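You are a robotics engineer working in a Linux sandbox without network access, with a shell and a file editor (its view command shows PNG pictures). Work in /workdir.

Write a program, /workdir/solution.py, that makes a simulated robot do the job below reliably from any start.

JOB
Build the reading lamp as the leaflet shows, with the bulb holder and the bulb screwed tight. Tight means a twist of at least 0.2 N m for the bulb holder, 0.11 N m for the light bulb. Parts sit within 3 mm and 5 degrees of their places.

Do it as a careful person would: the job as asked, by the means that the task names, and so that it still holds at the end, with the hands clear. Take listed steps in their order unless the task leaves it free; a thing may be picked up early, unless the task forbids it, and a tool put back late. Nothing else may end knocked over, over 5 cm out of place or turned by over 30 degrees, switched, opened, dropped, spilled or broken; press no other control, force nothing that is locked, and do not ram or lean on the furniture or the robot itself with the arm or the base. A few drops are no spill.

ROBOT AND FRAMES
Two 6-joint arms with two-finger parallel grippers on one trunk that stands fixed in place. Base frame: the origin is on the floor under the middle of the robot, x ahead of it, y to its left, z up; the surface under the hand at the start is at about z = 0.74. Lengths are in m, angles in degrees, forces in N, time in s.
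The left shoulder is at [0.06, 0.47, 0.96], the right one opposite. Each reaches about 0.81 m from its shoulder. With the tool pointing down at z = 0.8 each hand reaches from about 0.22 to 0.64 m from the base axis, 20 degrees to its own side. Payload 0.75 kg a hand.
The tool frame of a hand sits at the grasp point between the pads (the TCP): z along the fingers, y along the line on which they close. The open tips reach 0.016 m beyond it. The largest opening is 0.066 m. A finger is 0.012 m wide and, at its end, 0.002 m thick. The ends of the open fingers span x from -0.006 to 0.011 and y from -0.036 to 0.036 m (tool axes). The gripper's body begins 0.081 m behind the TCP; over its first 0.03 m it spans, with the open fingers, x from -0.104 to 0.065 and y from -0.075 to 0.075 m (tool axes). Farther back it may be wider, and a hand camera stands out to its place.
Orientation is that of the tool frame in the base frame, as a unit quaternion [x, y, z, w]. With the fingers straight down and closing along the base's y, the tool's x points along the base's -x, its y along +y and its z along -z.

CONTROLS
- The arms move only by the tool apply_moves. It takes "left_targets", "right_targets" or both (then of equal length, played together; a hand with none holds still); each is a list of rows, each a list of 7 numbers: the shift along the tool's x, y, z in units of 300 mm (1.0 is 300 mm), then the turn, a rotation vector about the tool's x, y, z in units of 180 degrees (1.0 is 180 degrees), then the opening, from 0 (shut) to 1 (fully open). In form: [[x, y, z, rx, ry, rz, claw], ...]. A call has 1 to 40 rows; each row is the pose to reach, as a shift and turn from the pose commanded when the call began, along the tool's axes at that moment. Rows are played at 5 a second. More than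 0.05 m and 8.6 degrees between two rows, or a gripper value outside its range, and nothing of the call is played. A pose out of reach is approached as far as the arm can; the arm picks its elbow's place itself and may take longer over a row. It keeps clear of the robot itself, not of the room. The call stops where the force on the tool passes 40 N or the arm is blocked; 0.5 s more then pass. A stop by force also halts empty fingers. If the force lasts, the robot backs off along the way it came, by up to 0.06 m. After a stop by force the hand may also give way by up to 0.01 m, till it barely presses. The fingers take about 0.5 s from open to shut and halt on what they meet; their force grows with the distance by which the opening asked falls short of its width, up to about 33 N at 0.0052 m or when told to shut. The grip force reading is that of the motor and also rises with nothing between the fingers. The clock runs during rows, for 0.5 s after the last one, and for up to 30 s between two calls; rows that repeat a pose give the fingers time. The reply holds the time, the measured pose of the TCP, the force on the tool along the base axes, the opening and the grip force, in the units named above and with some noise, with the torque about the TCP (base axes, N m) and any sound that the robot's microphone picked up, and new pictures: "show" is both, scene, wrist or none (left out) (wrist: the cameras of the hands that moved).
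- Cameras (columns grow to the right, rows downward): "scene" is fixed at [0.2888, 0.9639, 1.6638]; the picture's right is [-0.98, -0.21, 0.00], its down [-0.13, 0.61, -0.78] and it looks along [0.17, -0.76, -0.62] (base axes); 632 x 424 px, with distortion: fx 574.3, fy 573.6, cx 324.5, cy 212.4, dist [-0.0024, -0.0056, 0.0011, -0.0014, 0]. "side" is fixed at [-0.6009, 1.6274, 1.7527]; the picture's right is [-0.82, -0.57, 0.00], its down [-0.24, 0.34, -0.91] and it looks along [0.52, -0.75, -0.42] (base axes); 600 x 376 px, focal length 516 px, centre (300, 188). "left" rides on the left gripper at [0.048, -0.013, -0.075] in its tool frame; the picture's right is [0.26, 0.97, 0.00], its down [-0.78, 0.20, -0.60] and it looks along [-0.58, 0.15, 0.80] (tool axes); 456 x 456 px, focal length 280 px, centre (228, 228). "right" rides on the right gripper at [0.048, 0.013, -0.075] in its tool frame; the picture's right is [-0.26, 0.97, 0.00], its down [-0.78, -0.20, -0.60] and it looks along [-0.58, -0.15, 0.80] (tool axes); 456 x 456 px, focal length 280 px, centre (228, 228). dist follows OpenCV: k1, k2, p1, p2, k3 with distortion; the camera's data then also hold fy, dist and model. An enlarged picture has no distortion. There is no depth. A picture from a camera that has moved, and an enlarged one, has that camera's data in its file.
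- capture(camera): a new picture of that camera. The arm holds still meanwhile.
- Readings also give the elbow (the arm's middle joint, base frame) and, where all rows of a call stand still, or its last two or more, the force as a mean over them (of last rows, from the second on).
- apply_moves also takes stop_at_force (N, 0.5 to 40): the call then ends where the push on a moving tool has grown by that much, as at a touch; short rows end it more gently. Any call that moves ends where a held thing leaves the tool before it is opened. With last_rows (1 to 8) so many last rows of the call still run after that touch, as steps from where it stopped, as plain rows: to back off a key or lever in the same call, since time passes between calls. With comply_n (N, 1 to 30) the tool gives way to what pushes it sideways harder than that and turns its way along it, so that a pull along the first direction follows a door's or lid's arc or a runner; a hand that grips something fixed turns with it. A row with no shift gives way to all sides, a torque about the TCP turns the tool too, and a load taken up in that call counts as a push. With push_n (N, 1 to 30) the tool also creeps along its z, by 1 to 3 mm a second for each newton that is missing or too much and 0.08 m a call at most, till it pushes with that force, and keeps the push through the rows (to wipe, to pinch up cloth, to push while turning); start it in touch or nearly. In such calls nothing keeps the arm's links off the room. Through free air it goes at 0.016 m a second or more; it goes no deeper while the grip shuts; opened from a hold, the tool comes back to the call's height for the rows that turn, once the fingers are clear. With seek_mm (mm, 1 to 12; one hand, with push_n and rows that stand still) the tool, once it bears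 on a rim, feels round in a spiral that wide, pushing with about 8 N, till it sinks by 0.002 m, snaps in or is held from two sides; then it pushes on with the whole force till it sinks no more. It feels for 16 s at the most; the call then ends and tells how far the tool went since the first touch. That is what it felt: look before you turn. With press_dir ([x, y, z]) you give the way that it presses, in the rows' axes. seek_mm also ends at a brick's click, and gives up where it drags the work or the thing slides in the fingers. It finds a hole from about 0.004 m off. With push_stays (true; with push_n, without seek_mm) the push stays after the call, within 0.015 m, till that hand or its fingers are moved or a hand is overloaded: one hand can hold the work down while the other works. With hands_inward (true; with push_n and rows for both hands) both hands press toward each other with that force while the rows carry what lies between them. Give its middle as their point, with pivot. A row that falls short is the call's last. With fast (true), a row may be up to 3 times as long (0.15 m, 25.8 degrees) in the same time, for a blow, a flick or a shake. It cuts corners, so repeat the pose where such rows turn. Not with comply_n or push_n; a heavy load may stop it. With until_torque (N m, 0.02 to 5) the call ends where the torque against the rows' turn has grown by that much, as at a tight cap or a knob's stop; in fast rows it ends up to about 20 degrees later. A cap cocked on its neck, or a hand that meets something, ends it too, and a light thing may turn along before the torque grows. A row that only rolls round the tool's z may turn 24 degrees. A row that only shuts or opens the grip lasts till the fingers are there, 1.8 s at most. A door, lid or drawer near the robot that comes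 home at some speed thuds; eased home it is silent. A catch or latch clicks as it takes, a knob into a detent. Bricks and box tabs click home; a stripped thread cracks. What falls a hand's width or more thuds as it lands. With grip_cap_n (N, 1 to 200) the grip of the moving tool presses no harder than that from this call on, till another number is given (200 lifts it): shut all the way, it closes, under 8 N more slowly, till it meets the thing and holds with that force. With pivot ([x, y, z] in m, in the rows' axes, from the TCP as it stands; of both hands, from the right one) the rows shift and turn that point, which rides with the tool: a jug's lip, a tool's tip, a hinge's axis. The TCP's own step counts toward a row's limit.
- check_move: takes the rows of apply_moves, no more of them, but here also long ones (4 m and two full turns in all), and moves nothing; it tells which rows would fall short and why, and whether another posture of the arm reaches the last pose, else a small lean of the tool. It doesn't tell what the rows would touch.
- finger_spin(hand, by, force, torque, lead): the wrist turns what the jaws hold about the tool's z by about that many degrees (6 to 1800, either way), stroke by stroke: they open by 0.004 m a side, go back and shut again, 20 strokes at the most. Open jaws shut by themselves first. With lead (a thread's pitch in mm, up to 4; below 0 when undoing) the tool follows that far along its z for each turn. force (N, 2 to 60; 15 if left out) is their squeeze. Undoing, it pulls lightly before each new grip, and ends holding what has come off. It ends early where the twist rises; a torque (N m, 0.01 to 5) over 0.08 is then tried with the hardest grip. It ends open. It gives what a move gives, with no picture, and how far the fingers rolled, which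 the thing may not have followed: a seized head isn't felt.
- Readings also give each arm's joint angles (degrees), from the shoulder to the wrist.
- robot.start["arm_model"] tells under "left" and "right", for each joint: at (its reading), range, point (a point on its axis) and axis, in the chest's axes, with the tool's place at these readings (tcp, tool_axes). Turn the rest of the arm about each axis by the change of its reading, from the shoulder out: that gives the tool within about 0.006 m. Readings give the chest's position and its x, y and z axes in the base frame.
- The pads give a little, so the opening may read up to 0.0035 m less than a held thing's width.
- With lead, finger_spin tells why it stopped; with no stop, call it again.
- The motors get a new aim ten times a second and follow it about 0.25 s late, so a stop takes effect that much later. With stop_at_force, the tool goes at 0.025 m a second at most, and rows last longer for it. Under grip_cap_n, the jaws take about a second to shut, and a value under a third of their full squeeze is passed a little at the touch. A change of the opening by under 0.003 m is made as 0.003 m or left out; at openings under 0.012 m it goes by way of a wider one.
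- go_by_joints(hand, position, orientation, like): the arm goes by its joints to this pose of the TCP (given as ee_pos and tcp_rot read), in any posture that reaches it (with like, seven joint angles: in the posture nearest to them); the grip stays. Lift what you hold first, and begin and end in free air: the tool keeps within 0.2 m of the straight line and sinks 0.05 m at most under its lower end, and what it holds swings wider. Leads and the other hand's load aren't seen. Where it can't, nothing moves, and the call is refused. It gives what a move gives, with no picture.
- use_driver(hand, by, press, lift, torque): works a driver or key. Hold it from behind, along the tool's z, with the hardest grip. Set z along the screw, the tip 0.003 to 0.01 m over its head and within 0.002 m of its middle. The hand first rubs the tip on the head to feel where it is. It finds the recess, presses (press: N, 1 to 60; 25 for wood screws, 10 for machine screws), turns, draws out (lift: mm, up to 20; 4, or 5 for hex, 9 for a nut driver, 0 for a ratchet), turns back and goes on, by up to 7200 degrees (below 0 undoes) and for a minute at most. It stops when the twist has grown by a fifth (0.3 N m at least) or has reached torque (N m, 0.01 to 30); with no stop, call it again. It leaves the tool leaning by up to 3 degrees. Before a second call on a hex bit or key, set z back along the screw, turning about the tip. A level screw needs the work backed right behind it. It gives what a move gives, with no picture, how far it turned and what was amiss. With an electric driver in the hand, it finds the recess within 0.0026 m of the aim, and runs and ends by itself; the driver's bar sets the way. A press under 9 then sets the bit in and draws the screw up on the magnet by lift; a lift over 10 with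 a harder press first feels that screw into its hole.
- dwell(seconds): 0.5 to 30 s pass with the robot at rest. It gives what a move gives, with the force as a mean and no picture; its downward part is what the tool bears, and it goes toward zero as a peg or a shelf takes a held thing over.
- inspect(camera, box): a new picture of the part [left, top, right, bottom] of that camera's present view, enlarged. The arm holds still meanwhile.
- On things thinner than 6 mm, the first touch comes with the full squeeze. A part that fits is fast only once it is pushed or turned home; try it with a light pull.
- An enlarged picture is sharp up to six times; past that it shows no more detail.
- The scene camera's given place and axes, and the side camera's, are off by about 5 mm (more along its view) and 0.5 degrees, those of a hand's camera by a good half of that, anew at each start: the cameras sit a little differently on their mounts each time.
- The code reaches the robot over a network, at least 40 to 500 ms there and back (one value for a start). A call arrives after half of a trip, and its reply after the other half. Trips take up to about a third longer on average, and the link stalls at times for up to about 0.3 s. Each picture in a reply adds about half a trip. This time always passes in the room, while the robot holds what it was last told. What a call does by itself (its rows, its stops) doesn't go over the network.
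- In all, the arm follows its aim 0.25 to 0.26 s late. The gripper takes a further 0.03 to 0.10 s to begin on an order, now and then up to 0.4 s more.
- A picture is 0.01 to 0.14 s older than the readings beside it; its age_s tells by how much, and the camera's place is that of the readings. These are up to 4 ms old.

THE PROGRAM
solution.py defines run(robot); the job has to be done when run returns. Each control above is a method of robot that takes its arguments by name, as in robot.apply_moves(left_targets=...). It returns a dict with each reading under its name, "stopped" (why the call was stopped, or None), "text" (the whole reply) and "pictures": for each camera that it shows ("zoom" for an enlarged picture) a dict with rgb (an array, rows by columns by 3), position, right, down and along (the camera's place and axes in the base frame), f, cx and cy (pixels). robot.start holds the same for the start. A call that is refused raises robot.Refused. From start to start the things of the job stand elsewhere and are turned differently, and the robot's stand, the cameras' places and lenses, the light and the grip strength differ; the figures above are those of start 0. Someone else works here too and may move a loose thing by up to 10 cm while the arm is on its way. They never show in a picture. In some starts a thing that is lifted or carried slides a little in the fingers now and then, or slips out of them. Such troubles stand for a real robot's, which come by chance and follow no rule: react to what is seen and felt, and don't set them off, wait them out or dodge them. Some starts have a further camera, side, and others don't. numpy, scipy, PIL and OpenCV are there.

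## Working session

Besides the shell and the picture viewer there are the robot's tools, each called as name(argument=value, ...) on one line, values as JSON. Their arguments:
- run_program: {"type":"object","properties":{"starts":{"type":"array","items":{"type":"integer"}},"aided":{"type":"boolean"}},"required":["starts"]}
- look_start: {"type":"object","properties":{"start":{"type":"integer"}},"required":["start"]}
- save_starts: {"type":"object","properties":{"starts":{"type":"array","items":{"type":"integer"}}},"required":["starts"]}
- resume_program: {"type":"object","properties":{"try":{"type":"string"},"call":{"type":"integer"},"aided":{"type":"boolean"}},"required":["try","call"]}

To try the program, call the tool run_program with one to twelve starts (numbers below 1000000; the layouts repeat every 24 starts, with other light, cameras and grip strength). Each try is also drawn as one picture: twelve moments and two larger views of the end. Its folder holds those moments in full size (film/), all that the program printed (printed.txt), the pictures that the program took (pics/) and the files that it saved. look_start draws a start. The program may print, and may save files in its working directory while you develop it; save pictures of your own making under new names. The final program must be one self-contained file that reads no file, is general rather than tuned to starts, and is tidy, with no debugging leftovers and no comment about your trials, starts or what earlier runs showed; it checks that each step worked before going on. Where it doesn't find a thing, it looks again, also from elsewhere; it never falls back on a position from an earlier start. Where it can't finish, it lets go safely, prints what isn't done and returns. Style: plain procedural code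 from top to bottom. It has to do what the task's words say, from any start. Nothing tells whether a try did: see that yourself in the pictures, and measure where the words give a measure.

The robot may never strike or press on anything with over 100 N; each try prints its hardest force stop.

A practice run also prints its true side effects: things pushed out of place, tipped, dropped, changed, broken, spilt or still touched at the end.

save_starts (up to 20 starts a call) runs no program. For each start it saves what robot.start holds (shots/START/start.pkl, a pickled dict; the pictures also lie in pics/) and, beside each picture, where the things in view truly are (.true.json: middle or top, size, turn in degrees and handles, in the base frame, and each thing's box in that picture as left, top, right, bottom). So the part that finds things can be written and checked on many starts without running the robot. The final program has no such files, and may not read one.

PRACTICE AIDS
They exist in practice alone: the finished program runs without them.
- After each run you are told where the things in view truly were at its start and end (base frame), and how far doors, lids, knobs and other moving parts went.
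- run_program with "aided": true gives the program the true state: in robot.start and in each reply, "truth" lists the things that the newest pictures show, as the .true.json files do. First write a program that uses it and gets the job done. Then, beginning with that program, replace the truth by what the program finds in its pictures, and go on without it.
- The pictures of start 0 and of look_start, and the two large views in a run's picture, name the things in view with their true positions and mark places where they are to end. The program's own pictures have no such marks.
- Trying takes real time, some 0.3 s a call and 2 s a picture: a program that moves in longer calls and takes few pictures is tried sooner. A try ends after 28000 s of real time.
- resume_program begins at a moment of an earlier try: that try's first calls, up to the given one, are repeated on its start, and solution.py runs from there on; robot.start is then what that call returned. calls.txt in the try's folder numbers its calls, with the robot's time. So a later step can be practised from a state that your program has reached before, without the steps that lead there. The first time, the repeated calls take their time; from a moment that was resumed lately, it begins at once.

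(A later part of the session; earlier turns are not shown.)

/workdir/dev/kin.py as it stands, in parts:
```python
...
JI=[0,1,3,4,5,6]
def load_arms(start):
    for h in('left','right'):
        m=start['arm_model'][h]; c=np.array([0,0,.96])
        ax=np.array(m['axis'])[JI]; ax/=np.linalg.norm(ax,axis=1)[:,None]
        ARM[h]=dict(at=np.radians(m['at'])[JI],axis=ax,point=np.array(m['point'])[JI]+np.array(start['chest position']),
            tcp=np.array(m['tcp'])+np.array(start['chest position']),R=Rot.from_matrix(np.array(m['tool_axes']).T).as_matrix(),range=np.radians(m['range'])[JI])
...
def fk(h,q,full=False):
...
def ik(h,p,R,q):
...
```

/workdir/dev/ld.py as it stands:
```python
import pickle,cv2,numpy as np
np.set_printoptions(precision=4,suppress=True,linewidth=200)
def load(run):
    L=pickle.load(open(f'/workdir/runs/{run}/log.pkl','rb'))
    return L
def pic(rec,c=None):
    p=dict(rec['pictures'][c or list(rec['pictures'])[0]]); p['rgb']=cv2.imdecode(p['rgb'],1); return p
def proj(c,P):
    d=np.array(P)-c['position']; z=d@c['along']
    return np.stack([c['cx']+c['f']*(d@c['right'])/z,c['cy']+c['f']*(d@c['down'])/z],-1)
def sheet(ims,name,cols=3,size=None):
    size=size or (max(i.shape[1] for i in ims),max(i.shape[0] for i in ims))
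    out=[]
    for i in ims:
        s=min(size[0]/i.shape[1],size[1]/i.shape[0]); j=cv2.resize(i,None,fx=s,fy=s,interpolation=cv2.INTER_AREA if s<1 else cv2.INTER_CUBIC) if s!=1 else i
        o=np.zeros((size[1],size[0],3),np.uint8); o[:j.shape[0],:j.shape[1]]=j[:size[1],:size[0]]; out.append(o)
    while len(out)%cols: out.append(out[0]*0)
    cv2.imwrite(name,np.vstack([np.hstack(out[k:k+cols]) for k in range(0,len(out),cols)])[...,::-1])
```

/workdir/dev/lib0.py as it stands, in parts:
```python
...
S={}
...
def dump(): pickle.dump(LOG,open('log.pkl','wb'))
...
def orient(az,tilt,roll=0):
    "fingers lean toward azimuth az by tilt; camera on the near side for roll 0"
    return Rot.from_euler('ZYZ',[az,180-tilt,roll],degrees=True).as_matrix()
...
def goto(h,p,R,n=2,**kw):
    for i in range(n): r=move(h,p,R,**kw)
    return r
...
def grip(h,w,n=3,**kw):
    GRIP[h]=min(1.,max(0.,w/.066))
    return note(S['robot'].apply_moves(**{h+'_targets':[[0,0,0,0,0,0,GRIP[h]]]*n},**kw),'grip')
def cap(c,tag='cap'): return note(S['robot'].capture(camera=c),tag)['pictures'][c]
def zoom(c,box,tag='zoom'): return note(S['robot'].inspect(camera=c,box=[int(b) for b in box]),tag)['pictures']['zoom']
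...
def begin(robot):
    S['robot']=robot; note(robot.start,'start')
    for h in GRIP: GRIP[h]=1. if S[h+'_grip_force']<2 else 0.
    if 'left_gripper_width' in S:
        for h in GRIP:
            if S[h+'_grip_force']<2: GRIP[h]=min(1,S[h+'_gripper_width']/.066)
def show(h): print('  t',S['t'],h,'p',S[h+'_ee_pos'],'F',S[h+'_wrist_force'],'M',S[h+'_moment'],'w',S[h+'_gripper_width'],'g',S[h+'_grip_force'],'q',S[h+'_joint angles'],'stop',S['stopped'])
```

View /workdir/dev/a.png

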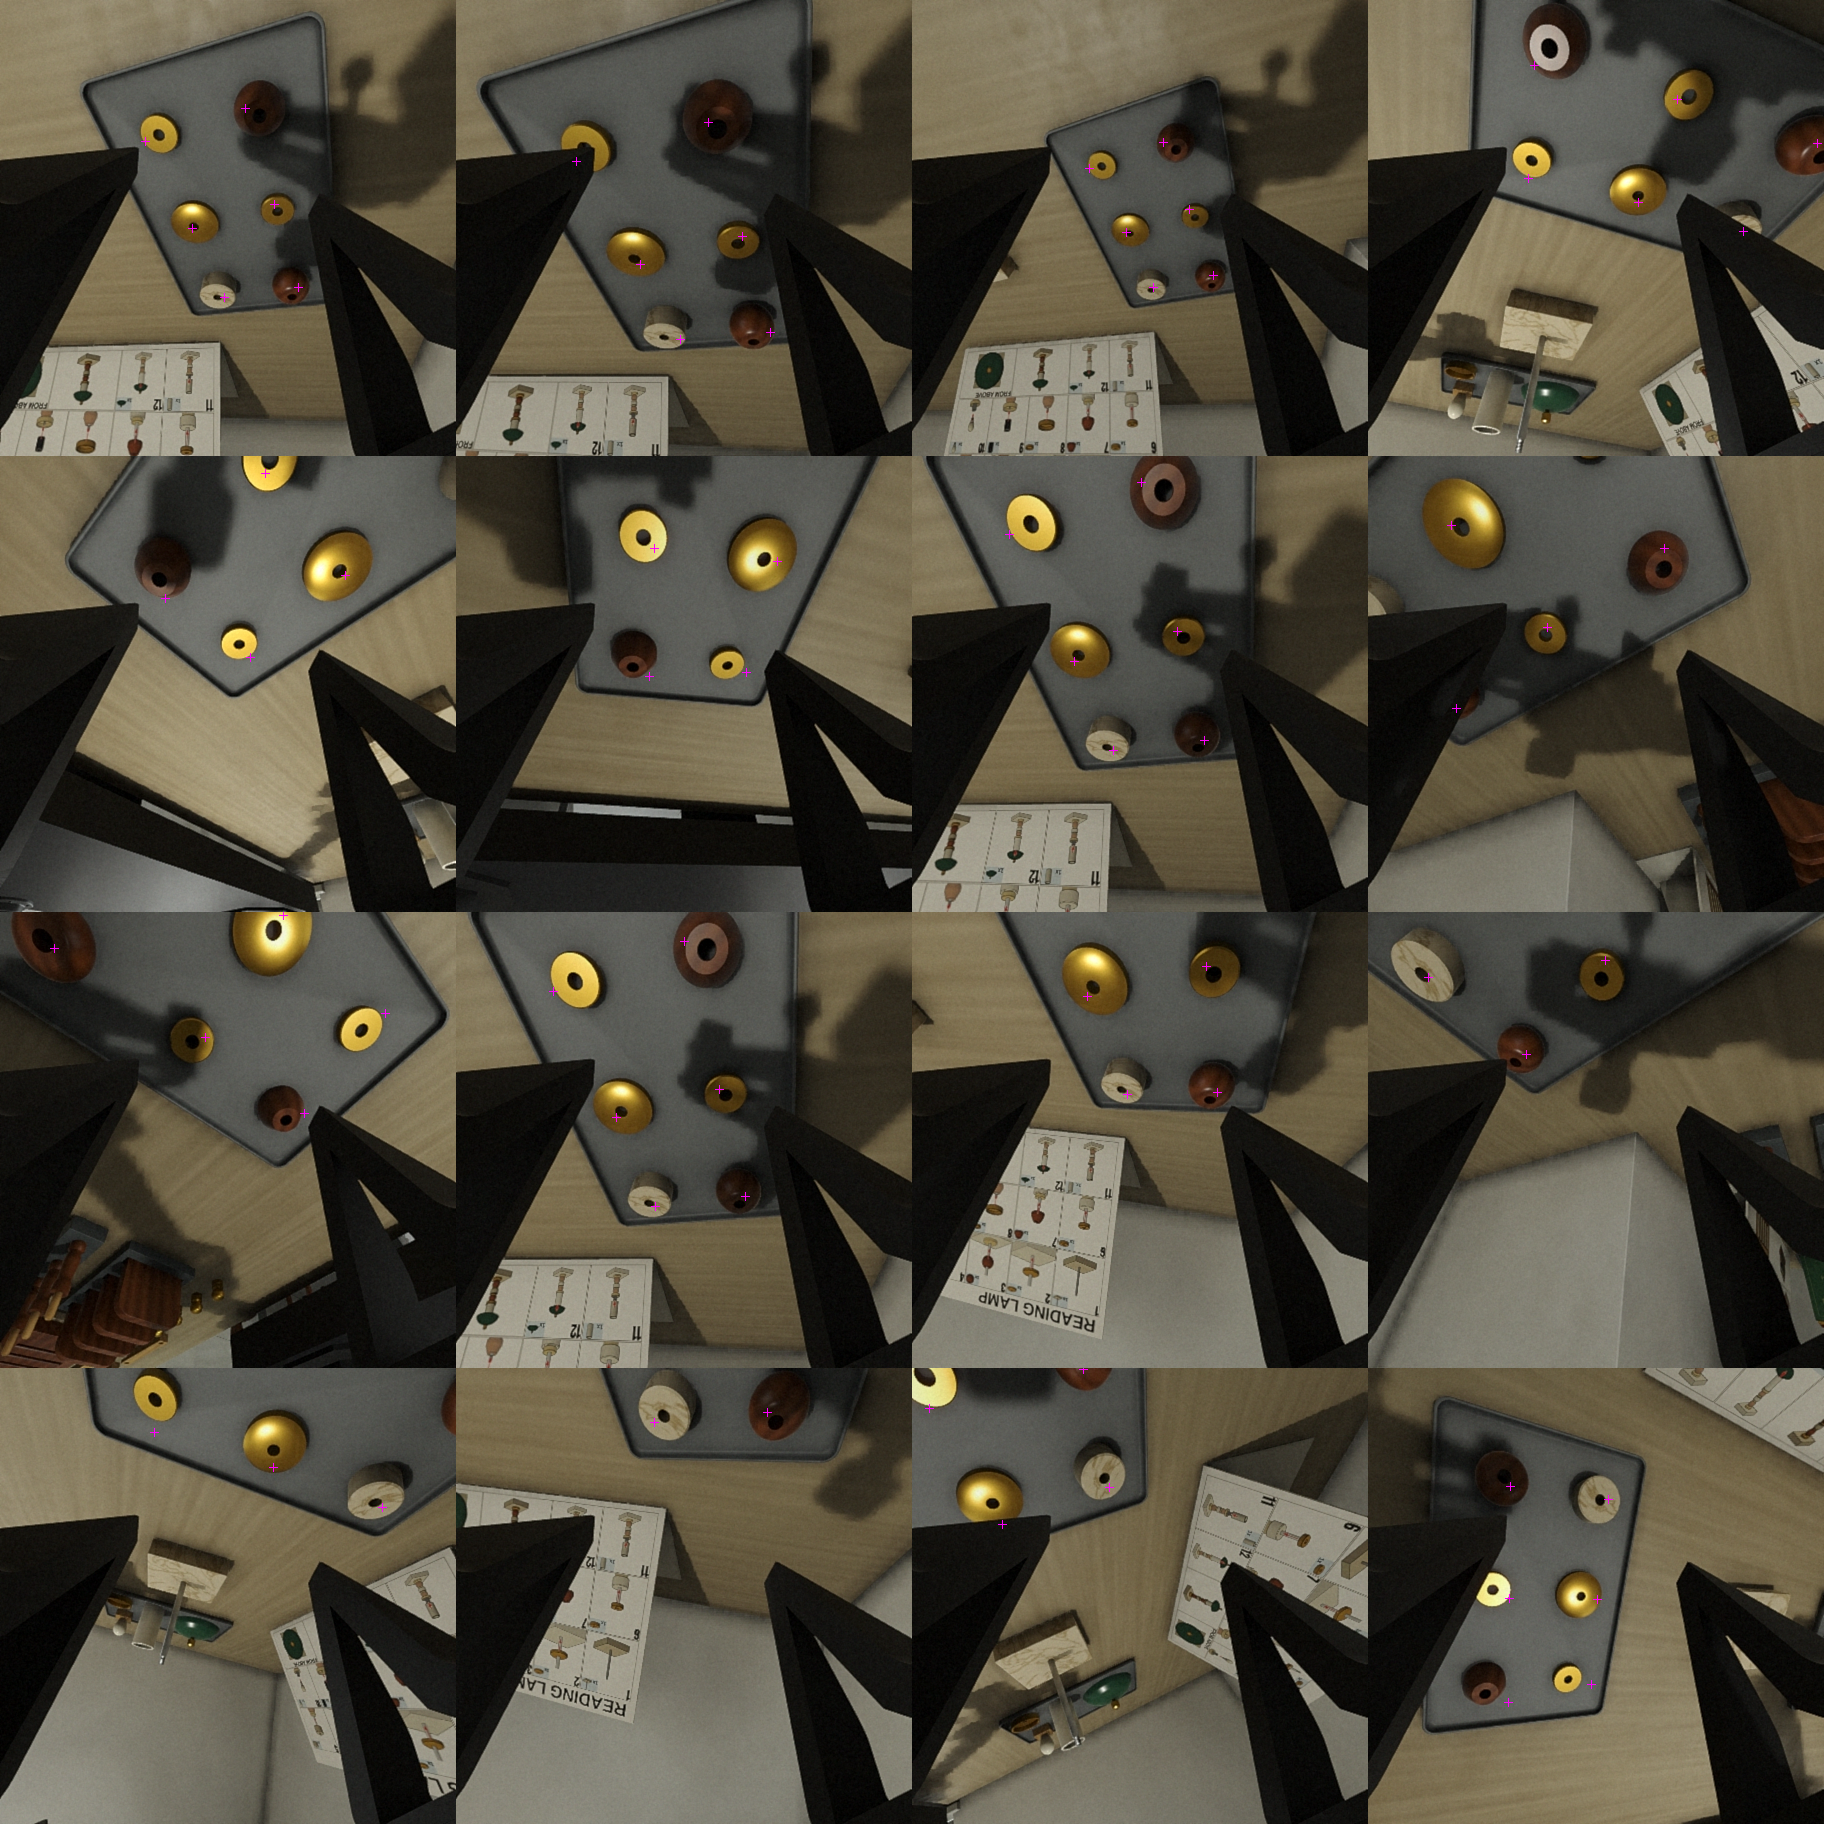

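```bash
cd /workdir/dev; cat > an4.py <<'E'
from ld import *
import math,sys
from scipy.spatial.transform import Rotation as Rot
from scipy.optimize import least_squares
from scipy import ndimage as ni
exec(open('kin.py').read())
run=sys.argv[1]
L=load(run); st=pickle.load(open('/workdir/shots/%s/start.pkl'%run.split('start')[1],'rb')); load_arms(st)
h='left'
T=[t for t in L[0]['truth'] if t['name'].split()[0] in('brass','cherry','marble') and .45>t['centre'][1]>0]
P=np.array([t['centre'][:2]+[t['foot_top_z'][1]] for t in T])
def rd(r): return np.array(r[h+'_ee_pos']),Rot.from_quat(r[h+'_tcp_rot']).as_matrix()
V=[]
for r in L:
    if r['tag']=='pose' or r['tag'][:2]=='jp':
        p=pic(r); V.append((r,p))
p0=V[0][1]; tp,tR=rd(V[0][0])
Rc=np.array([p0['right'],p0['down'],p0['along']]).T
mounts=[]
for r,p in V:
    tp,tR=rd(r); Rc=np.array([p['right'],p['down'],p['along']]).T
    mounts.append(np.r_[tR.T@(p['position']-tp),Rot.from_matrix(tR.T@Rc).as_rotvec()])
mounts=np.array(mounts); print('mount',mounts.mean(0),mounts.std(0))
mp=mounts.mean(0)[:3]; mR=Rot.from_rotvec(mounts.mean(0)[3:]).as_matrix()
Q=[];DIR=[]
for r,p in V:
    Rc=Rot.from_matrix(np.array([p['right'],p['down'],p['along']]).T).as_matrix(); tR=Rc@mR.T; tp=p['position']-tR@mp
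    Q.append(ik(h,tp,tR,np.radians(r[h+'_joint angles'])[JI]))
def grav(q):
    p,R,J,ax,pt=fk(h,q,True)
    cs=[((pt[1]+pt[2])/2,.8,1),((pt[2]+pt[4])/2,.8,2),(p-R[:,2]*.13,.9,5)]
    tau=np.zeros(6)
    for c,m,last in cs:
        for j in range(last+1): tau[j]+=np.cross(c-pt[j],[0,0,-9.81*m])@ax[j]
    return tau
G=[grav(q) for q in Q]
def cam(x,i):
    q=Q[i]+x[:6]+x[6:12]*G[i]+x[18:24]*np.tanh(G[i]/.05)
    p,R=fk(h,q); Rc=R@Rot.from_rotvec(x[15:18]).as_matrix()@mR
    return dict(position=p+R@(mp+x[12:15]),right=Rc[:,0],down=Rc[:,1],along=Rc[:,2],f=279.8,cx=227.5,cy=227.5)
def hole(p,u,c,X,rad):
    rr=279.8*.006/((X-c['position'])@c['along'])
    if not (15<u[0]<441 and 15<u[1]<441): return None
    im=p['rgb'].astype(float); g=ni.gaussian_filter(im[...,0],.7)
    lg=np.log(g+5); d=ni.gaussian_filter(lg,rr*1.3)-ni.gaussian_filter(lg,rr*.5)
    yy,xx=np.mgrid[:456,:456]; d[(xx-u[0])**2+(yy-u[1])**2>rad**2]=-9
    y,x=np.unravel_index(d.argmax(),d.shape)
    if d[y,x]<.15: return None
    rho=np.hypot(xx-x,yy-y); ring=np.median(g[(rho>1.3*rr)&(rho<1.7*rr)]); ins=np.percentile(g[rho<.7*rr],80)
    m=(g<(ring+ins)/2)&(rho<1.8*rr); lab,_=ni.label(m); m=lab==lab[y,x]
    if lab[y,x]==0 or (m&(rho>1.7*rr)).any(): return None
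    return np.array([xx[m].mean(),yy[m].mean()])
x=np.zeros(24)
sig=np.r_[[.05]*6,[1e-6,.01,.01,.05,.05,.05],[.004]*3,[.006]*3,[1e-6,1e-6,1e-6,.02,1e-6,.02]]
for rad in (20,8,5):
    O=[]
    for i,(r,p) in enumerate(V):
        c=cam(x,i)
        for k,X in enumerate(P):
            u=hole(p,proj(c,X),c,X,rad)
            if u is not None: O.append((i,k,u))
    def res(y):
        x=y[:24]; dP=y[24:].reshape(-1,3); C=[cam(x,i) for i in range(len(V))]
        return np.r_[np.concatenate([proj(C[i],P[k]+dP[k])-u for i,k,u in O])/.7,x/sig,dP.ravel()/.0003]
    s=least_squares(res,np.r_[x,np.zeros(P.size)],loss='soft_l1',x_scale=np.r_[sig,[.0003]*P.size]); x=s.x[:24]
    e=res(s.x)[:2*len(O)].reshape(-1,2)*.7
    print(len(O),'median px',np.median(np.linalg.norm(e,axis=1)))
print('offs',np.degrees(x[:6]),'\ncompl deg/Nm',np.degrees(x[6:12]),'\nmount',x[12:15]*1000,np.degrees(x[15:18]),'play',np.degrees(x[18:]))
I=np.array([o[0] for o in O])
for i,(r,p) in enumerate(V):
    q=Q[i]+x[:6]+x[6:12]*G[i]+x[18:24]*np.tanh(G[i]/.05); a,A=fk(h,q); b,B=fk(h,Q[i])
    print(r['tag'],(I==i).sum(),np.round(e[I==i].mean(0),1) if (I==i).any() else '',np.round(np.abs(e[I==i]).mean(),1) if (I==i).any() else '','dp',np.round((a-b)*1000,1),'dR',np.round(Rot.from_matrix(A@B.T).as_rotvec(degrees=True),1),np.round(G[i],2))
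E
python3 an4.py 006_start8;  python3 an4.py 006_start1 | head -30
```

```text
mount [ 0.0481 -0.0133 -0.0748 -0.5435 -0.4177  1.2617] [0.0003 0.0004 0.0002 0.0015 0.0013 0.0013]
212 median px 0.20148717619694723
218 median px 0.19962465995517376
218 median px 0.19897446235691793
offs [-1.5091 -1.1918  0.7816  4.1297 -0.4183  2.5695] 
compl deg/Nm [ 0.      0.0603 -0.0308  0.4759  0.0274  0.0082] 
mount [ 1.3292 -0.1946  0.93  ] [ 0.0908 -0.2617 -0.0287] play [ 0.     -0.      0.     -0.0277  0.      0.0261]
pose 6 [-0.1 -0.1] 0.1 dp [-1.9 -1.1  3.3] dR [-3.6  1.5  5.4] [ 0.    6.94  3.61 -0.01 -0.   -0.  ]
pose 4 [ 0.1 -0. ] 0.1 dp [-1.  -0.1  3.3] dR [-3.4  1.4  6.1] [ 0.    7.19  3.35 -0.    0.01 -0.  ]
pose 5 [-0.2 -0. ] 0.2 dp [-3.2 -2.2  3. ] dR [-3.6  1.7  4.9] [ 0.    6.1   3.74 -0.01 -0.02  0.  ]
pose 3 [ 0.3 -0.2] 0.2 dp [-1.  -0.4  3.4] dR [-3.7  1.4  5.3] [ 0.    7.85  3.66 -0.01 -0.   -0.  ]
pose 3 [-0.1  0.1] 0.2 dp [-1.  -0.3  3.4] dR [-3.7  1.4  5.3] [ 0.    7.9   3.67 -0.    0.    0.  ]
pose 4 [-0.3 -0.3] 0.3 dp [-0.4  0.1  3.4] dR [-3.9  1.4  4.8] [ 0.    8.72  3.77 -0.01 -0.    0.  ]
pose 6 [-0. -0.] 0.1 dp [-0.9 -0.4  3.4] dR [-3.6  1.4  5.4] [ 0.    8.01  3.62 -0.01 -0.02  0.  ]
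pose 3 [-0.2  0. ] 0.1 dp [-1.  -0.5  3.4] dR [-3.6  1.4  5.4] [ 0.    7.95  3.61 -0.01 -0.02  0.  ]
pose 5 [0.  0.4] 0.3 dp [-0.4  0.1  3.5] dR [-3.9  1.4  4.8] [ 0.    8.75  3.78 -0.01 -0.    0.  ]
pose 6 [-0.2  0. ] 0.2 dp [-0.9 -0.5  3.4] dR [-3.6  1.3  5.4] [ 0.    7.97  3.61 -0.01 -0.02  0.  ]
pose 4 [ 0.1 -0.2] 0.2 dp [0.6 4.2 3.8] dR [-4.5  1.6  5.7] [ 0.    7.    3.69 -0.01  0.24 -0.  ]
pose 3 [-0.1 -0.4] 0.2 dp [-3.6  3.4 -2. ] dR [-4.4  1.3  5.1] [ 0.    7.6   3.71  0.22  0.05 -0.  ]
pose 3 [0.  0.4] 0.2 dp [3.5 1.6 8.6] dR [-3.8  1.8  5.3] [ 0.    7.62  3.71 -0.23  0.05 -0.  ]
pose 2 [-0.4 -0.3] 0.4 dp [0.8 5.2 4. ] dR [-5.   1.6  4.8] [ 0.    7.95  4.01 -0.01  0.3  -0.  ]
pose 2 [ 0.1 -0.1] 0.1 dp [0.7 5.2 3.9] dR [-5.1  1.6  4.8] [ 0.    7.98  4.01 -0.    0.31  0.  ]
pose 6 [0.3 0. ] 0.3 dp [0.8 5.2 3.9] dR [-5.1  1.6  4.8] [ 0.    7.99  4.01 -0.    0.31  0.  ]
pose 6 [0.1 0. ] 0.1 dp [-1.  -0.4  3.4] dR [-3.7  1.4  5.3] [ 0.    7.93  3.65 -0.   -0.01  0.  ]
pose 6 [0.  0.1] 0.1 dp [-1.7 -1.1  3.3] dR [-3.5  1.5  5.5] [ 0.    7.11  3.57 -0.01 -0.02  0.  ]
jp0 5 [0.2 0. ] 0.1 dp [-1.8 -1.   3.3] dR [-3.5  1.6  5.5] [ 0.    7.1   3.57 -0.01 -0.02  0.  ]
jp0 6 [0.  0.2] 0.1 dp [-1.8 -1.1  3.2] dR [-3.5  1.5  5.5] [ 0.    7.08  3.57 -0.   -0.01  0.  ]
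jp0 6 [ 0.3 -0.1] 0.2 dp [-1.7 -1.2  3.2] dR [-3.6  1.3  5.5] [ 0.    7.08  3.58 -0.   -0.01  0.  ]
jp0 6 [-0.1  0.1] 0.1 dp [-1.8 -1.1  3.2] dR [-3.6  1.5  5.5] [ 0.    7.07  3.58 -0.   -0.01  0.  ]
jp1 6 [-0.3  0.2] 0.2 dp [-1.7 -1.1  3.3] dR [-3.5  1.4  5.6] [ 0.    7.12  3.53 -0.01 -0.02  0.  ]
jp1 6 [-0.   0.3] 0.2 dp [-1.8 -1.1  3.2] dR [-3.5  1.5  5.6] [ 0.    7.07  3.56 -0.   -0.02  0.  ]
jp1 6 [-0.1  0.1] 0.1 dp [-1.9 -1.   3.3] dR [-3.7  1.6  5.4] [ 0.    6.89  3.66 -0.01  0.02 -0.  ]
jp1 6 [ 0.1 -0.1] 0.1 dp [-1.8 -1.   3.3] dR [-3.7  1.5  5.4] [ 0.    6.96  3.63 -0.01  0.   -0.  ]
jp2 6 [ 0.1 -0.1] 0.1 dp [-1.9 -1.3  3.2] dR [-3.5  1.4  5.6] [ 0.    6.88  3.53 -0.01 -0.02  0.  ]
jp2 6 [-0.  -0.1] 0.1 dp [-1.8 -1.1  3.3] dR [-3.6  1.5  5.5] [ 0.    6.97  3.6  -0.01 -0.   -0.  ]
jp2 4 [-0.   0.1] 0.1 dp [-1.7 -0.7  3.3] dR [-3.8  1.6  5.3] [ 0.    7.07  3.7  -0.01  0.03 -0.  ]
jp2 6 [-0.  0.] 0.1 dp [-1.8 -1.   3.3] dR [-3.7  1.5  5.4] [ 0.    7.    3.63 -0.01  0.01 -0.  ]
jp3 6 [-0. -0.] 0.1 dp [-1.3 -1.2  3.9] dR [-3.6  1.6  5.4] [ 0.    7.    3.62 -0.03  0.   -0.  ]
jp3 6 [ 0.1 -0.2] 0.2 dp [-1.8 -1.   3.3] dR [-3.6  1.5  5.4] [ 0.    7.    3.62 -0.01  0.   -0.  ]
jp3 6 [ 0.1 -0.1] 0.1 dp [-2.2 -0.8  2.6] dR [-3.7  1.4  5.4] [ 0.    7.    3.62  0.02 -0.    0.  ]
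jp3 6 [-0.2  0. ] 0.1 dp [-1.8 -1.   3.2] dR [-3.6  1.5  5.4] [ 0.    7.    3.61 -0.   -0.   -0.  ]
jp4 6 [-0.  0.] 0.1 dp [-2.  -1.5  3.2] dR [-3.5  1.4  5.4] [ 0.    6.97  3.58 -0.01 -0.04  0.  ]
jp4 6 [-0.  -0.2] 0.1 dp [-1.8 -1.1  3.2] dR [-3.6  1.5  5.4] [ 0.    7.    3.61 -0.01 -0.01  0.  ]
jp4 6 [-0.2  0. ] 0.1 dp [-1.6 -0.7  3.4] dR [-3.7  1.6  5.5] [ 0.    7.03  3.64 -0.01  0.03 -0.  ]
jp4 6 [ 0.  -0.2] 0.1 dp [-1.7 -1.   3.3] dR [-3.6  1.5  5.5] [ 0.    7.01  3.61 -0.01  0.   -0.  ]
jp5 6 [-0.   0.1] 0.1 dp [-1.8 -1.   3.3] dR [-3.6  1.5  5.5] [ 0.    7.    3.61 -0.01 -0.   -0.  ]
jp5 6 [0.1 0.1] 0.1 dp [-1.8 -1.   3.3] dR [-3.6  1.5  5.5] [ 0.    7.01  3.61 -0.01 -0.   -0.  ]
jp5 6 [ 0.  -0.2] 0.1 dp [-1.8 -1.   3.3] dR [-3.6  1.5  5.5] [ 0.    7.01  3.61 -0.01 -0.   -0.  ]
jp5 6 [0.2 0.2] 0.2 dp [-1.8 -1.1  3.3] dR [-3.6  1.5  5.5] [ 0.    7.01  3.61 -0.01 -0.   -0.  ]
mount [ 0.0483 -0.0132 -0.0749 -0.5428 -0.4179  1.262 ] [0.0003 0.0004 0.0002 0.0013 0.0014 0.0009]
220 median px 0.1948290510686478
218 median px 0.19417841742315603
218 median px 0.19372527145327612
offs [-0.0433  0.2738 -0.4746 -0.1309  0.4    -0.2962] 
compl deg/Nm [-0.     -0.0142  0.0435 -0.3869  0.0265  0.0036] 
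mount [-1.6612  1.464   5.9856] [ 0.0244  0.0941 -0.0017] play [-0.      0.     -0.      0.0753  0.      0.0117]
pose 6 [0. 0.] 0.1 dp [0.5 0.6 0.2] dR [ 0.2  0.2 -0.3] [ 0.    6.95  3.64 -0.01  0.01 -0.  ]
pose 5 [0.2 0. ] 0.1 dp [0.6 0.5 0.1] dR [ 0.2  0.2 -0.3] [ 0.    7.16  3.34 -0.01  0.01 -0.  ]
pose 6 [0.  0.1] 0.1 dp [0.5 0.6 0.3] dR [ 0.3  0.2 -0.3] [ 0.    6.1   3.74 -0.01 -0.02 -0.  ]
pose 2 [0.2 0.1] 0.2 dp [0.4 0.7 0.2] dR [ 0.2  0.2 -0.3] [ 0.    7.8   3.66 -0.01 -0.   -0.  ]
pose 2 [0.  0.1] 0.1 dp [0.4 0.7 0.2] dR [ 0.2  0.2 -0.3] [ 0.    7.87  3.67 -0.01  0.    0.  ]
pose 4 [-0.1 -0.2] 0.2 dp [0.2 0.9 0.2] dR [ 0.2  0.2 -0.3] [ 0.    8.72  3.78 -0.01  0.    0.  ]
pose 6 [0.1 0. ] 0.1 dp [0.4 0.7 0.2] dR [ 0.2  0.2 -0.3] [ 0.    8.    3.61 -0.01 -0.02 -0.  ]
pose 3 [-0.5 -0.2] 0.4 dp [0.4 0.7 0.2] dR [ 0.2  0.2 -0.3] [ 0.    7.97  3.61 -0.01 -0.02  0.  ]
pose 4 [-0.2  0.4] 0.3 dp [0.2 0.9 0.2] dR [ 0.2  0.2 -0.3] [ 0.    8.71  3.78 -0.01  0.    0.  ]
pose 6 [0.1 0.1] 0.1 dp [0.4 0.7 0.2] dR [ 0.2  0.2 -0.3] [ 0.    7.98  3.61 -0.01 -0.02 -0.  ]
pose 4 [-0.2 -0.1] 0.1 dp [ 0.5  0.5 -0.2] dR [ 0.3  0.1 -0.3] [ 0.    6.98  3.69 -0.01  0.24  0.  ]
pose 3 [0.4 0. ] 0.3 dp [0.6 0.8 0.3] dR [ 0.4  0.1 -0.1] [0.   7.57 3.71 0.22 0.05 0.  ]
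pose 3 [ 0.1 -0. ] 0.1 dp [ 0.2  0.4 -0. ] dR [ 0.1  0.1 -0.4] [ 0.    7.59  3.71 -0.23  0.05  0.  ]
pose 2 [-0. -0.] 0.0 dp [ 0.3  0.7 -0.3] dR [ 0.4  0.1 -0.3] [ 0.    7.91  4.01 -0.01  0.31  0.  ]
pose 2 [-0.3  0.3] 0.3 dp [ 0.3  0.7 -0.3] dR [ 0.4  0.1 -0.3] [ 0.    7.96  4.02 -0.    0.31  0.  ]
pose 6 [ 0.3 -0.1] 0.2 dp [ 0.3  0.7 -0.3] dR [ 0.4  0.1 -0.3] [ 0.    7.96  4.02 -0.01  0.31  0.  ]
pose 6 [-0.2  0. ] 0.1 dp [0.4 0.7 0.2] dR [ 0.2  0.2 -0.3] [ 0.    7.92  3.65 -0.   -0.01 -0.  ]
pose 6 [ 0.3 -0.1] 0.2 dp [0.5 0.6 0.2] dR [ 0.2  0.2 -0.3] [ 0.    7.06  3.56 -0.01 -0.02 -0.  ]
jp0 5 [0.  0.1] 0.1 dp [0.5 0.6 0.2] dR [ 0.2  0.2 -0.3] [ 0.    7.06  3.57 -0.   -0.02 -0.  ]
jp0 6 [0.1 0.3] 0.2 dp [0.5 0.6 0.2] dR [ 0.2  0.2 -0.3] [ 0.    7.05  3.58 -0.01 -0.01 -0.  ]
jp0 6 [-0.1  0.2] 0.2 dp [0.5 0.6 0.2] dR [ 0.2  0.2 -0.3] [ 0.    7.05  3.58 -0.01 -0.01 -0.  ]
jp0 6 [-0.2 -0.1] 0.2 dp [0.5 0.6 0.2] dR [ 0.2  0.2 -0.3] [ 0.    7.05  3.58 -0.01 -0.01 -0.  ]
jp1 6 [0. 0.] 0.1 dp [0.5 0.6 0.2] dR [ 0.2  0.2 -0.3] [ 0.    7.13  3.53 -0.01 -0.03 -0.  ]
```

```bash
cd /workdir
cd dev; python3 - <<'E'
import pickle,numpy as np
for s,pts in ((1,[(510,200),(490,300),(468,420),(213,228),(288,146)]),(0,[(470,140),(465,300),(462,420),(178,265),(246,171)])):
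    c=pickle.load(open(f'/workdir/shots/{s}/start.pkl','rb'))['pictures']['scene']
    for u in pts:
        d=c['along']+c['right']*(u[0]-c['cx'])/c['f']+c['down']*(u[1]-c['cy'])/c['f']
        print(s,u,[np.round(c['position']+d*(z-c['position'][2])/d[2],3) for z in(.74,.78,.86)])
E
cat > e3.py <<'E'
def zoomat(c,cam,P,size,tag):
    u=proj(cam,P); d=(np.array(P)-cam['position'])@cam['along']; s=max(size*cam['f']/d/2,cam['rgb'].shape[0]/12)
    n=cam['rgb'].shape
    u=np.clip(u,[s,s],[n[1]-s,n[0]-s])
    return zoom(c,[u[0]-s,u[1]-s,u[0]+s,u[1]+s],tag)
def run(robot):
    begin(robot); load_arms(robot.start)
    T=S['truth']
    h='left'
    for p,az,tilt in (([.40,.25,.86],0,35),([.55,.38,.86],-60,35),([.52,.2,.88],-10,30)):
        goto(h,p,orient(az,tilt)); c=cap(h,'pose')
        for t in T:
            if t['centre'][1]>0 and 'tray' not in t['name']:
                u=proj(c,t['centre'])
                if 30<u[0]<426 and 30<u[1]<426: zoomat(h,c,t['centre'],.07,t['name'])
    goto(h,[.45,.25,.95],orient(-30,0))
    for w in (.066,.05,.034,.02,0):
        grip(h,w,5); cap(h,f'finger{w}'); show(h)
    grip(h,.066)
    h='right'
    for p,az,tilt in (([.38,-.37,.88],0,35),([.5,-.52,.90],70,30),([.45,-.36,.95],10,0),([.55,-.36,.95],10,0),([.45,-.2,.9],45,40),([.5,-.15,1.0],45,10)):
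        goto(h,p,orient(az,tilt)); c=cap(h,'pose')
        for t in T:
            if t['centre'][1]<0 and 'tray' not in t['name']:
                u=proj(c,t['centre'])
                if 30<u[0]<426 and 30<u[1]<426: zoomat(h,c,t['centre'],max(t['size'])*1.3+.01,t['name'])
        if p[1]>-.3: zoomat(h,c,[.549,-.116,.9],.04,'tip')
    goto(h,[.36,-.12,.95],orient(90,45)); goto('left',[.36,.03,.95],orient(0,0)); c=cap(h,'hand'); zoomat(h,c,[.36,.03,.97],.12,'hand')
    goto('left',[.36,.03,.95],orient(-90,0)); c=cap(h,'hand'); zoomat(h,c,[.36,.03,.97],.12,'hand')
    dump()
E
cd ..; cat dev/lib0.py dev/kin.py dev/e3.py > solution.py
```

```text
1 (510, 200) [array([ 0.198, -0.382,  0.74 ]), array([ 0.198, -0.319,  0.78 ]), array([ 0.2  , -0.194,  0.86 ])]
1 (490, 300) [array([ 0.186, -0.034,  0.74 ]), array([0.187, 0.007, 0.78 ]), array([0.19 , 0.089, 0.86 ])]
1 (468, 420) [array([0.174, 0.218, 0.74 ]), array([0.176, 0.243, 0.78 ]), array([0.18 , 0.294, 0.86 ])]
1 (213, 228) [array([0.776, 0.012, 0.74 ]), array([0.741, 0.051, 0.78 ]), array([0.671, 0.127, 0.86 ])]
1 (288, 146) [array([ 0.808, -0.386,  0.74 ]), array([ 0.771, -0.323,  0.78 ]), array([ 0.697, -0.197,  0.86 ])]
0 (470, 140) [array([ 0.178, -0.61 ,  0.74 ]), array([ 0.182, -0.542,  0.78 ]), array([ 0.192, -0.405,  0.86 ])]
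0 (465, 300) [array([0.174, 0.065, 0.74 ]), array([0.179, 0.104, 0.78 ]), array([0.189, 0.182, 0.86 ])]
0 (462, 420) [array([0.172, 0.358, 0.74 ]), array([0.177, 0.384, 0.78 ]), array([0.187, 0.436, 0.86 ])]
0 (178, 265) [array([0.826, 0.096, 0.74 ]), array([0.803, 0.134, 0.78 ]), array([0.756, 0.209, 0.86 ])]
0 (246, 171) [array([ 0.794, -0.303,  0.74 ]), array([ 0.773, -0.248,  0.78 ]), array([ 0.729, -0.139,  0.86 ])]
```

run_program(starts=[1], aided=true)

```text
start 1: the program ran to its end; ended at 94 s after 87 calls; force stops 0; side effects: none; picture: runs/007_start1/film.png
truly, at the start (base frame, m): lamp foot middle [0.549, -0.116, 0.823], turned -97.0 degrees; brass collar middle [0.548, 0.183, 0.752], turned -7.0 degrees; cherry ball middle [0.658, 0.261, 0.764], turned -7.0 degrees; brass ring middle [0.449, 0.195, 0.751], turned -7.0 degrees; marble drum middle [0.647, 0.171, 0.758], turned -7.0 degrees; brass ring middle [0.559, 0.273, 0.751], turned -7.0 degrees; cherry cone middle [0.46, 0.285, 0.76], turned -7.0 degrees; brass dish middle [0.458, -0.332, 0.753], turned 2.0 degrees; opal sleeve middle [0.538, -0.328, 0.794], turned 2.0 degrees; lamp shade middle [0.653, -0.374, 0.775], turned 2.0 degrees; bulb holder middle [0.537, -0.429, 0.763], turned 2.0 degrees; light bulb middle [0.472, -0.431, 0.779], turned 2.0 degrees; grey shade tray middle [0.575, -0.377, 0.752], turned -88.0 degrees
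truly, at the end (base frame, m): lamp foot middle [0.549, -0.116, 0.823], turned -97.0 degrees; brass collar middle [0.548, 0.183, 0.752], turned -7.0 degrees; cherry ball middle [0.658, 0.261, 0.764], turned -7.0 degrees; brass ring middle [0.449, 0.195, 0.751], turned -7.0 degrees; marble drum middle [0.647, 0.171, 0.758], turned -7.0 degrees; brass ring middle [0.559, 0.273, 0.751], turned -7.0 degrees; cherry cone middle [0.46, 0.285, 0.76], turned -7.0 degrees; brass dish middle [0.458, -0.332, 0.753], turned 2.0 degrees; opal sleeve middle [0.538, -0.328, 0.794], turned 2.0 degrees; lamp shade middle [0.653, -0.374, 0.775], turned 2.0 degrees; bulb holder middle [0.537, -0.429, 0.763], turned 2.0 degrees; light bulb middle [0.472, -0.431, 0.779], turned 2.0 degrees; grey bead tray middle [0.554, 0.228, 0.747], turned -97.0 degrees; grey shade tray middle [0.575, -0.377, 0.752], turned -88.0 degrees
  t 26.9 left p [0.451, 0.2489, 0.9503] F [4.0, -2.0, -4.1] M [-0.05, -0.19, 0.0] w 0.066 g 0.0 q [29.4, 19.8, 0.0, 84.1, 0.1, 76.1, -0.7] stop None
  t 29.4 left p [0.4512, 0.2491, 0.9518] F [7.3, -4.8, -1.7] M [0.04, -0.05, -0.01] w 0.05 g 0.2 q [29.4, 19.6, 0.0, 84.1, 0.2, 76.1, -0.8] stop None
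  t 31.9 left p [0.4506, 0.2497, 0.9527] F [2.5, -2.6, -3.1] M [-0.14, -0.1, -0.02] w 0.034 g 0.0 q [29.4, 19.5, 0.0, 84.0, 0.2, 76.3, -0.8] stop None
  t 34.9 left p [0.451, 0.2495, 0.9533] F [7.6, -3.7, -1.1] M [0.18, 0.16, -0.04] w 0.02 g 0.1 q [29.3, 19.5, 0.0, 84.0, 0.2, 76.2, -0.8] stop None
  t 37.4 left p [0.4511, 0.2492, 0.9538] F [1.6, -0.6, -3.0] M [-0.12, -0.1, 0.06] w 0.0 g 18.5 q [29.3, 19.4, 0.0, 84.0, 0.2, 76.2, -0.8] stop None
```

```bash
cd /workdir/dev; python3 - <<'E'
from ld import *
L=load('007_start1')
a=[];b=[]
for i,r in enumerate(L):
    if r['pictures'] and i:
        im=pic(r)['rgb'].copy(); cv2.putText(im,f"{i} {r['tag']}",(5,20),0,.6,(255,0,255),2)
        (a if r['t']<40 else b).append(im)
print(len(a),len(b))
sheet(a,'a.png',5,(380,380)); sheet(b,'b.png',6,(330,330))
E
```

```text
22 33
```

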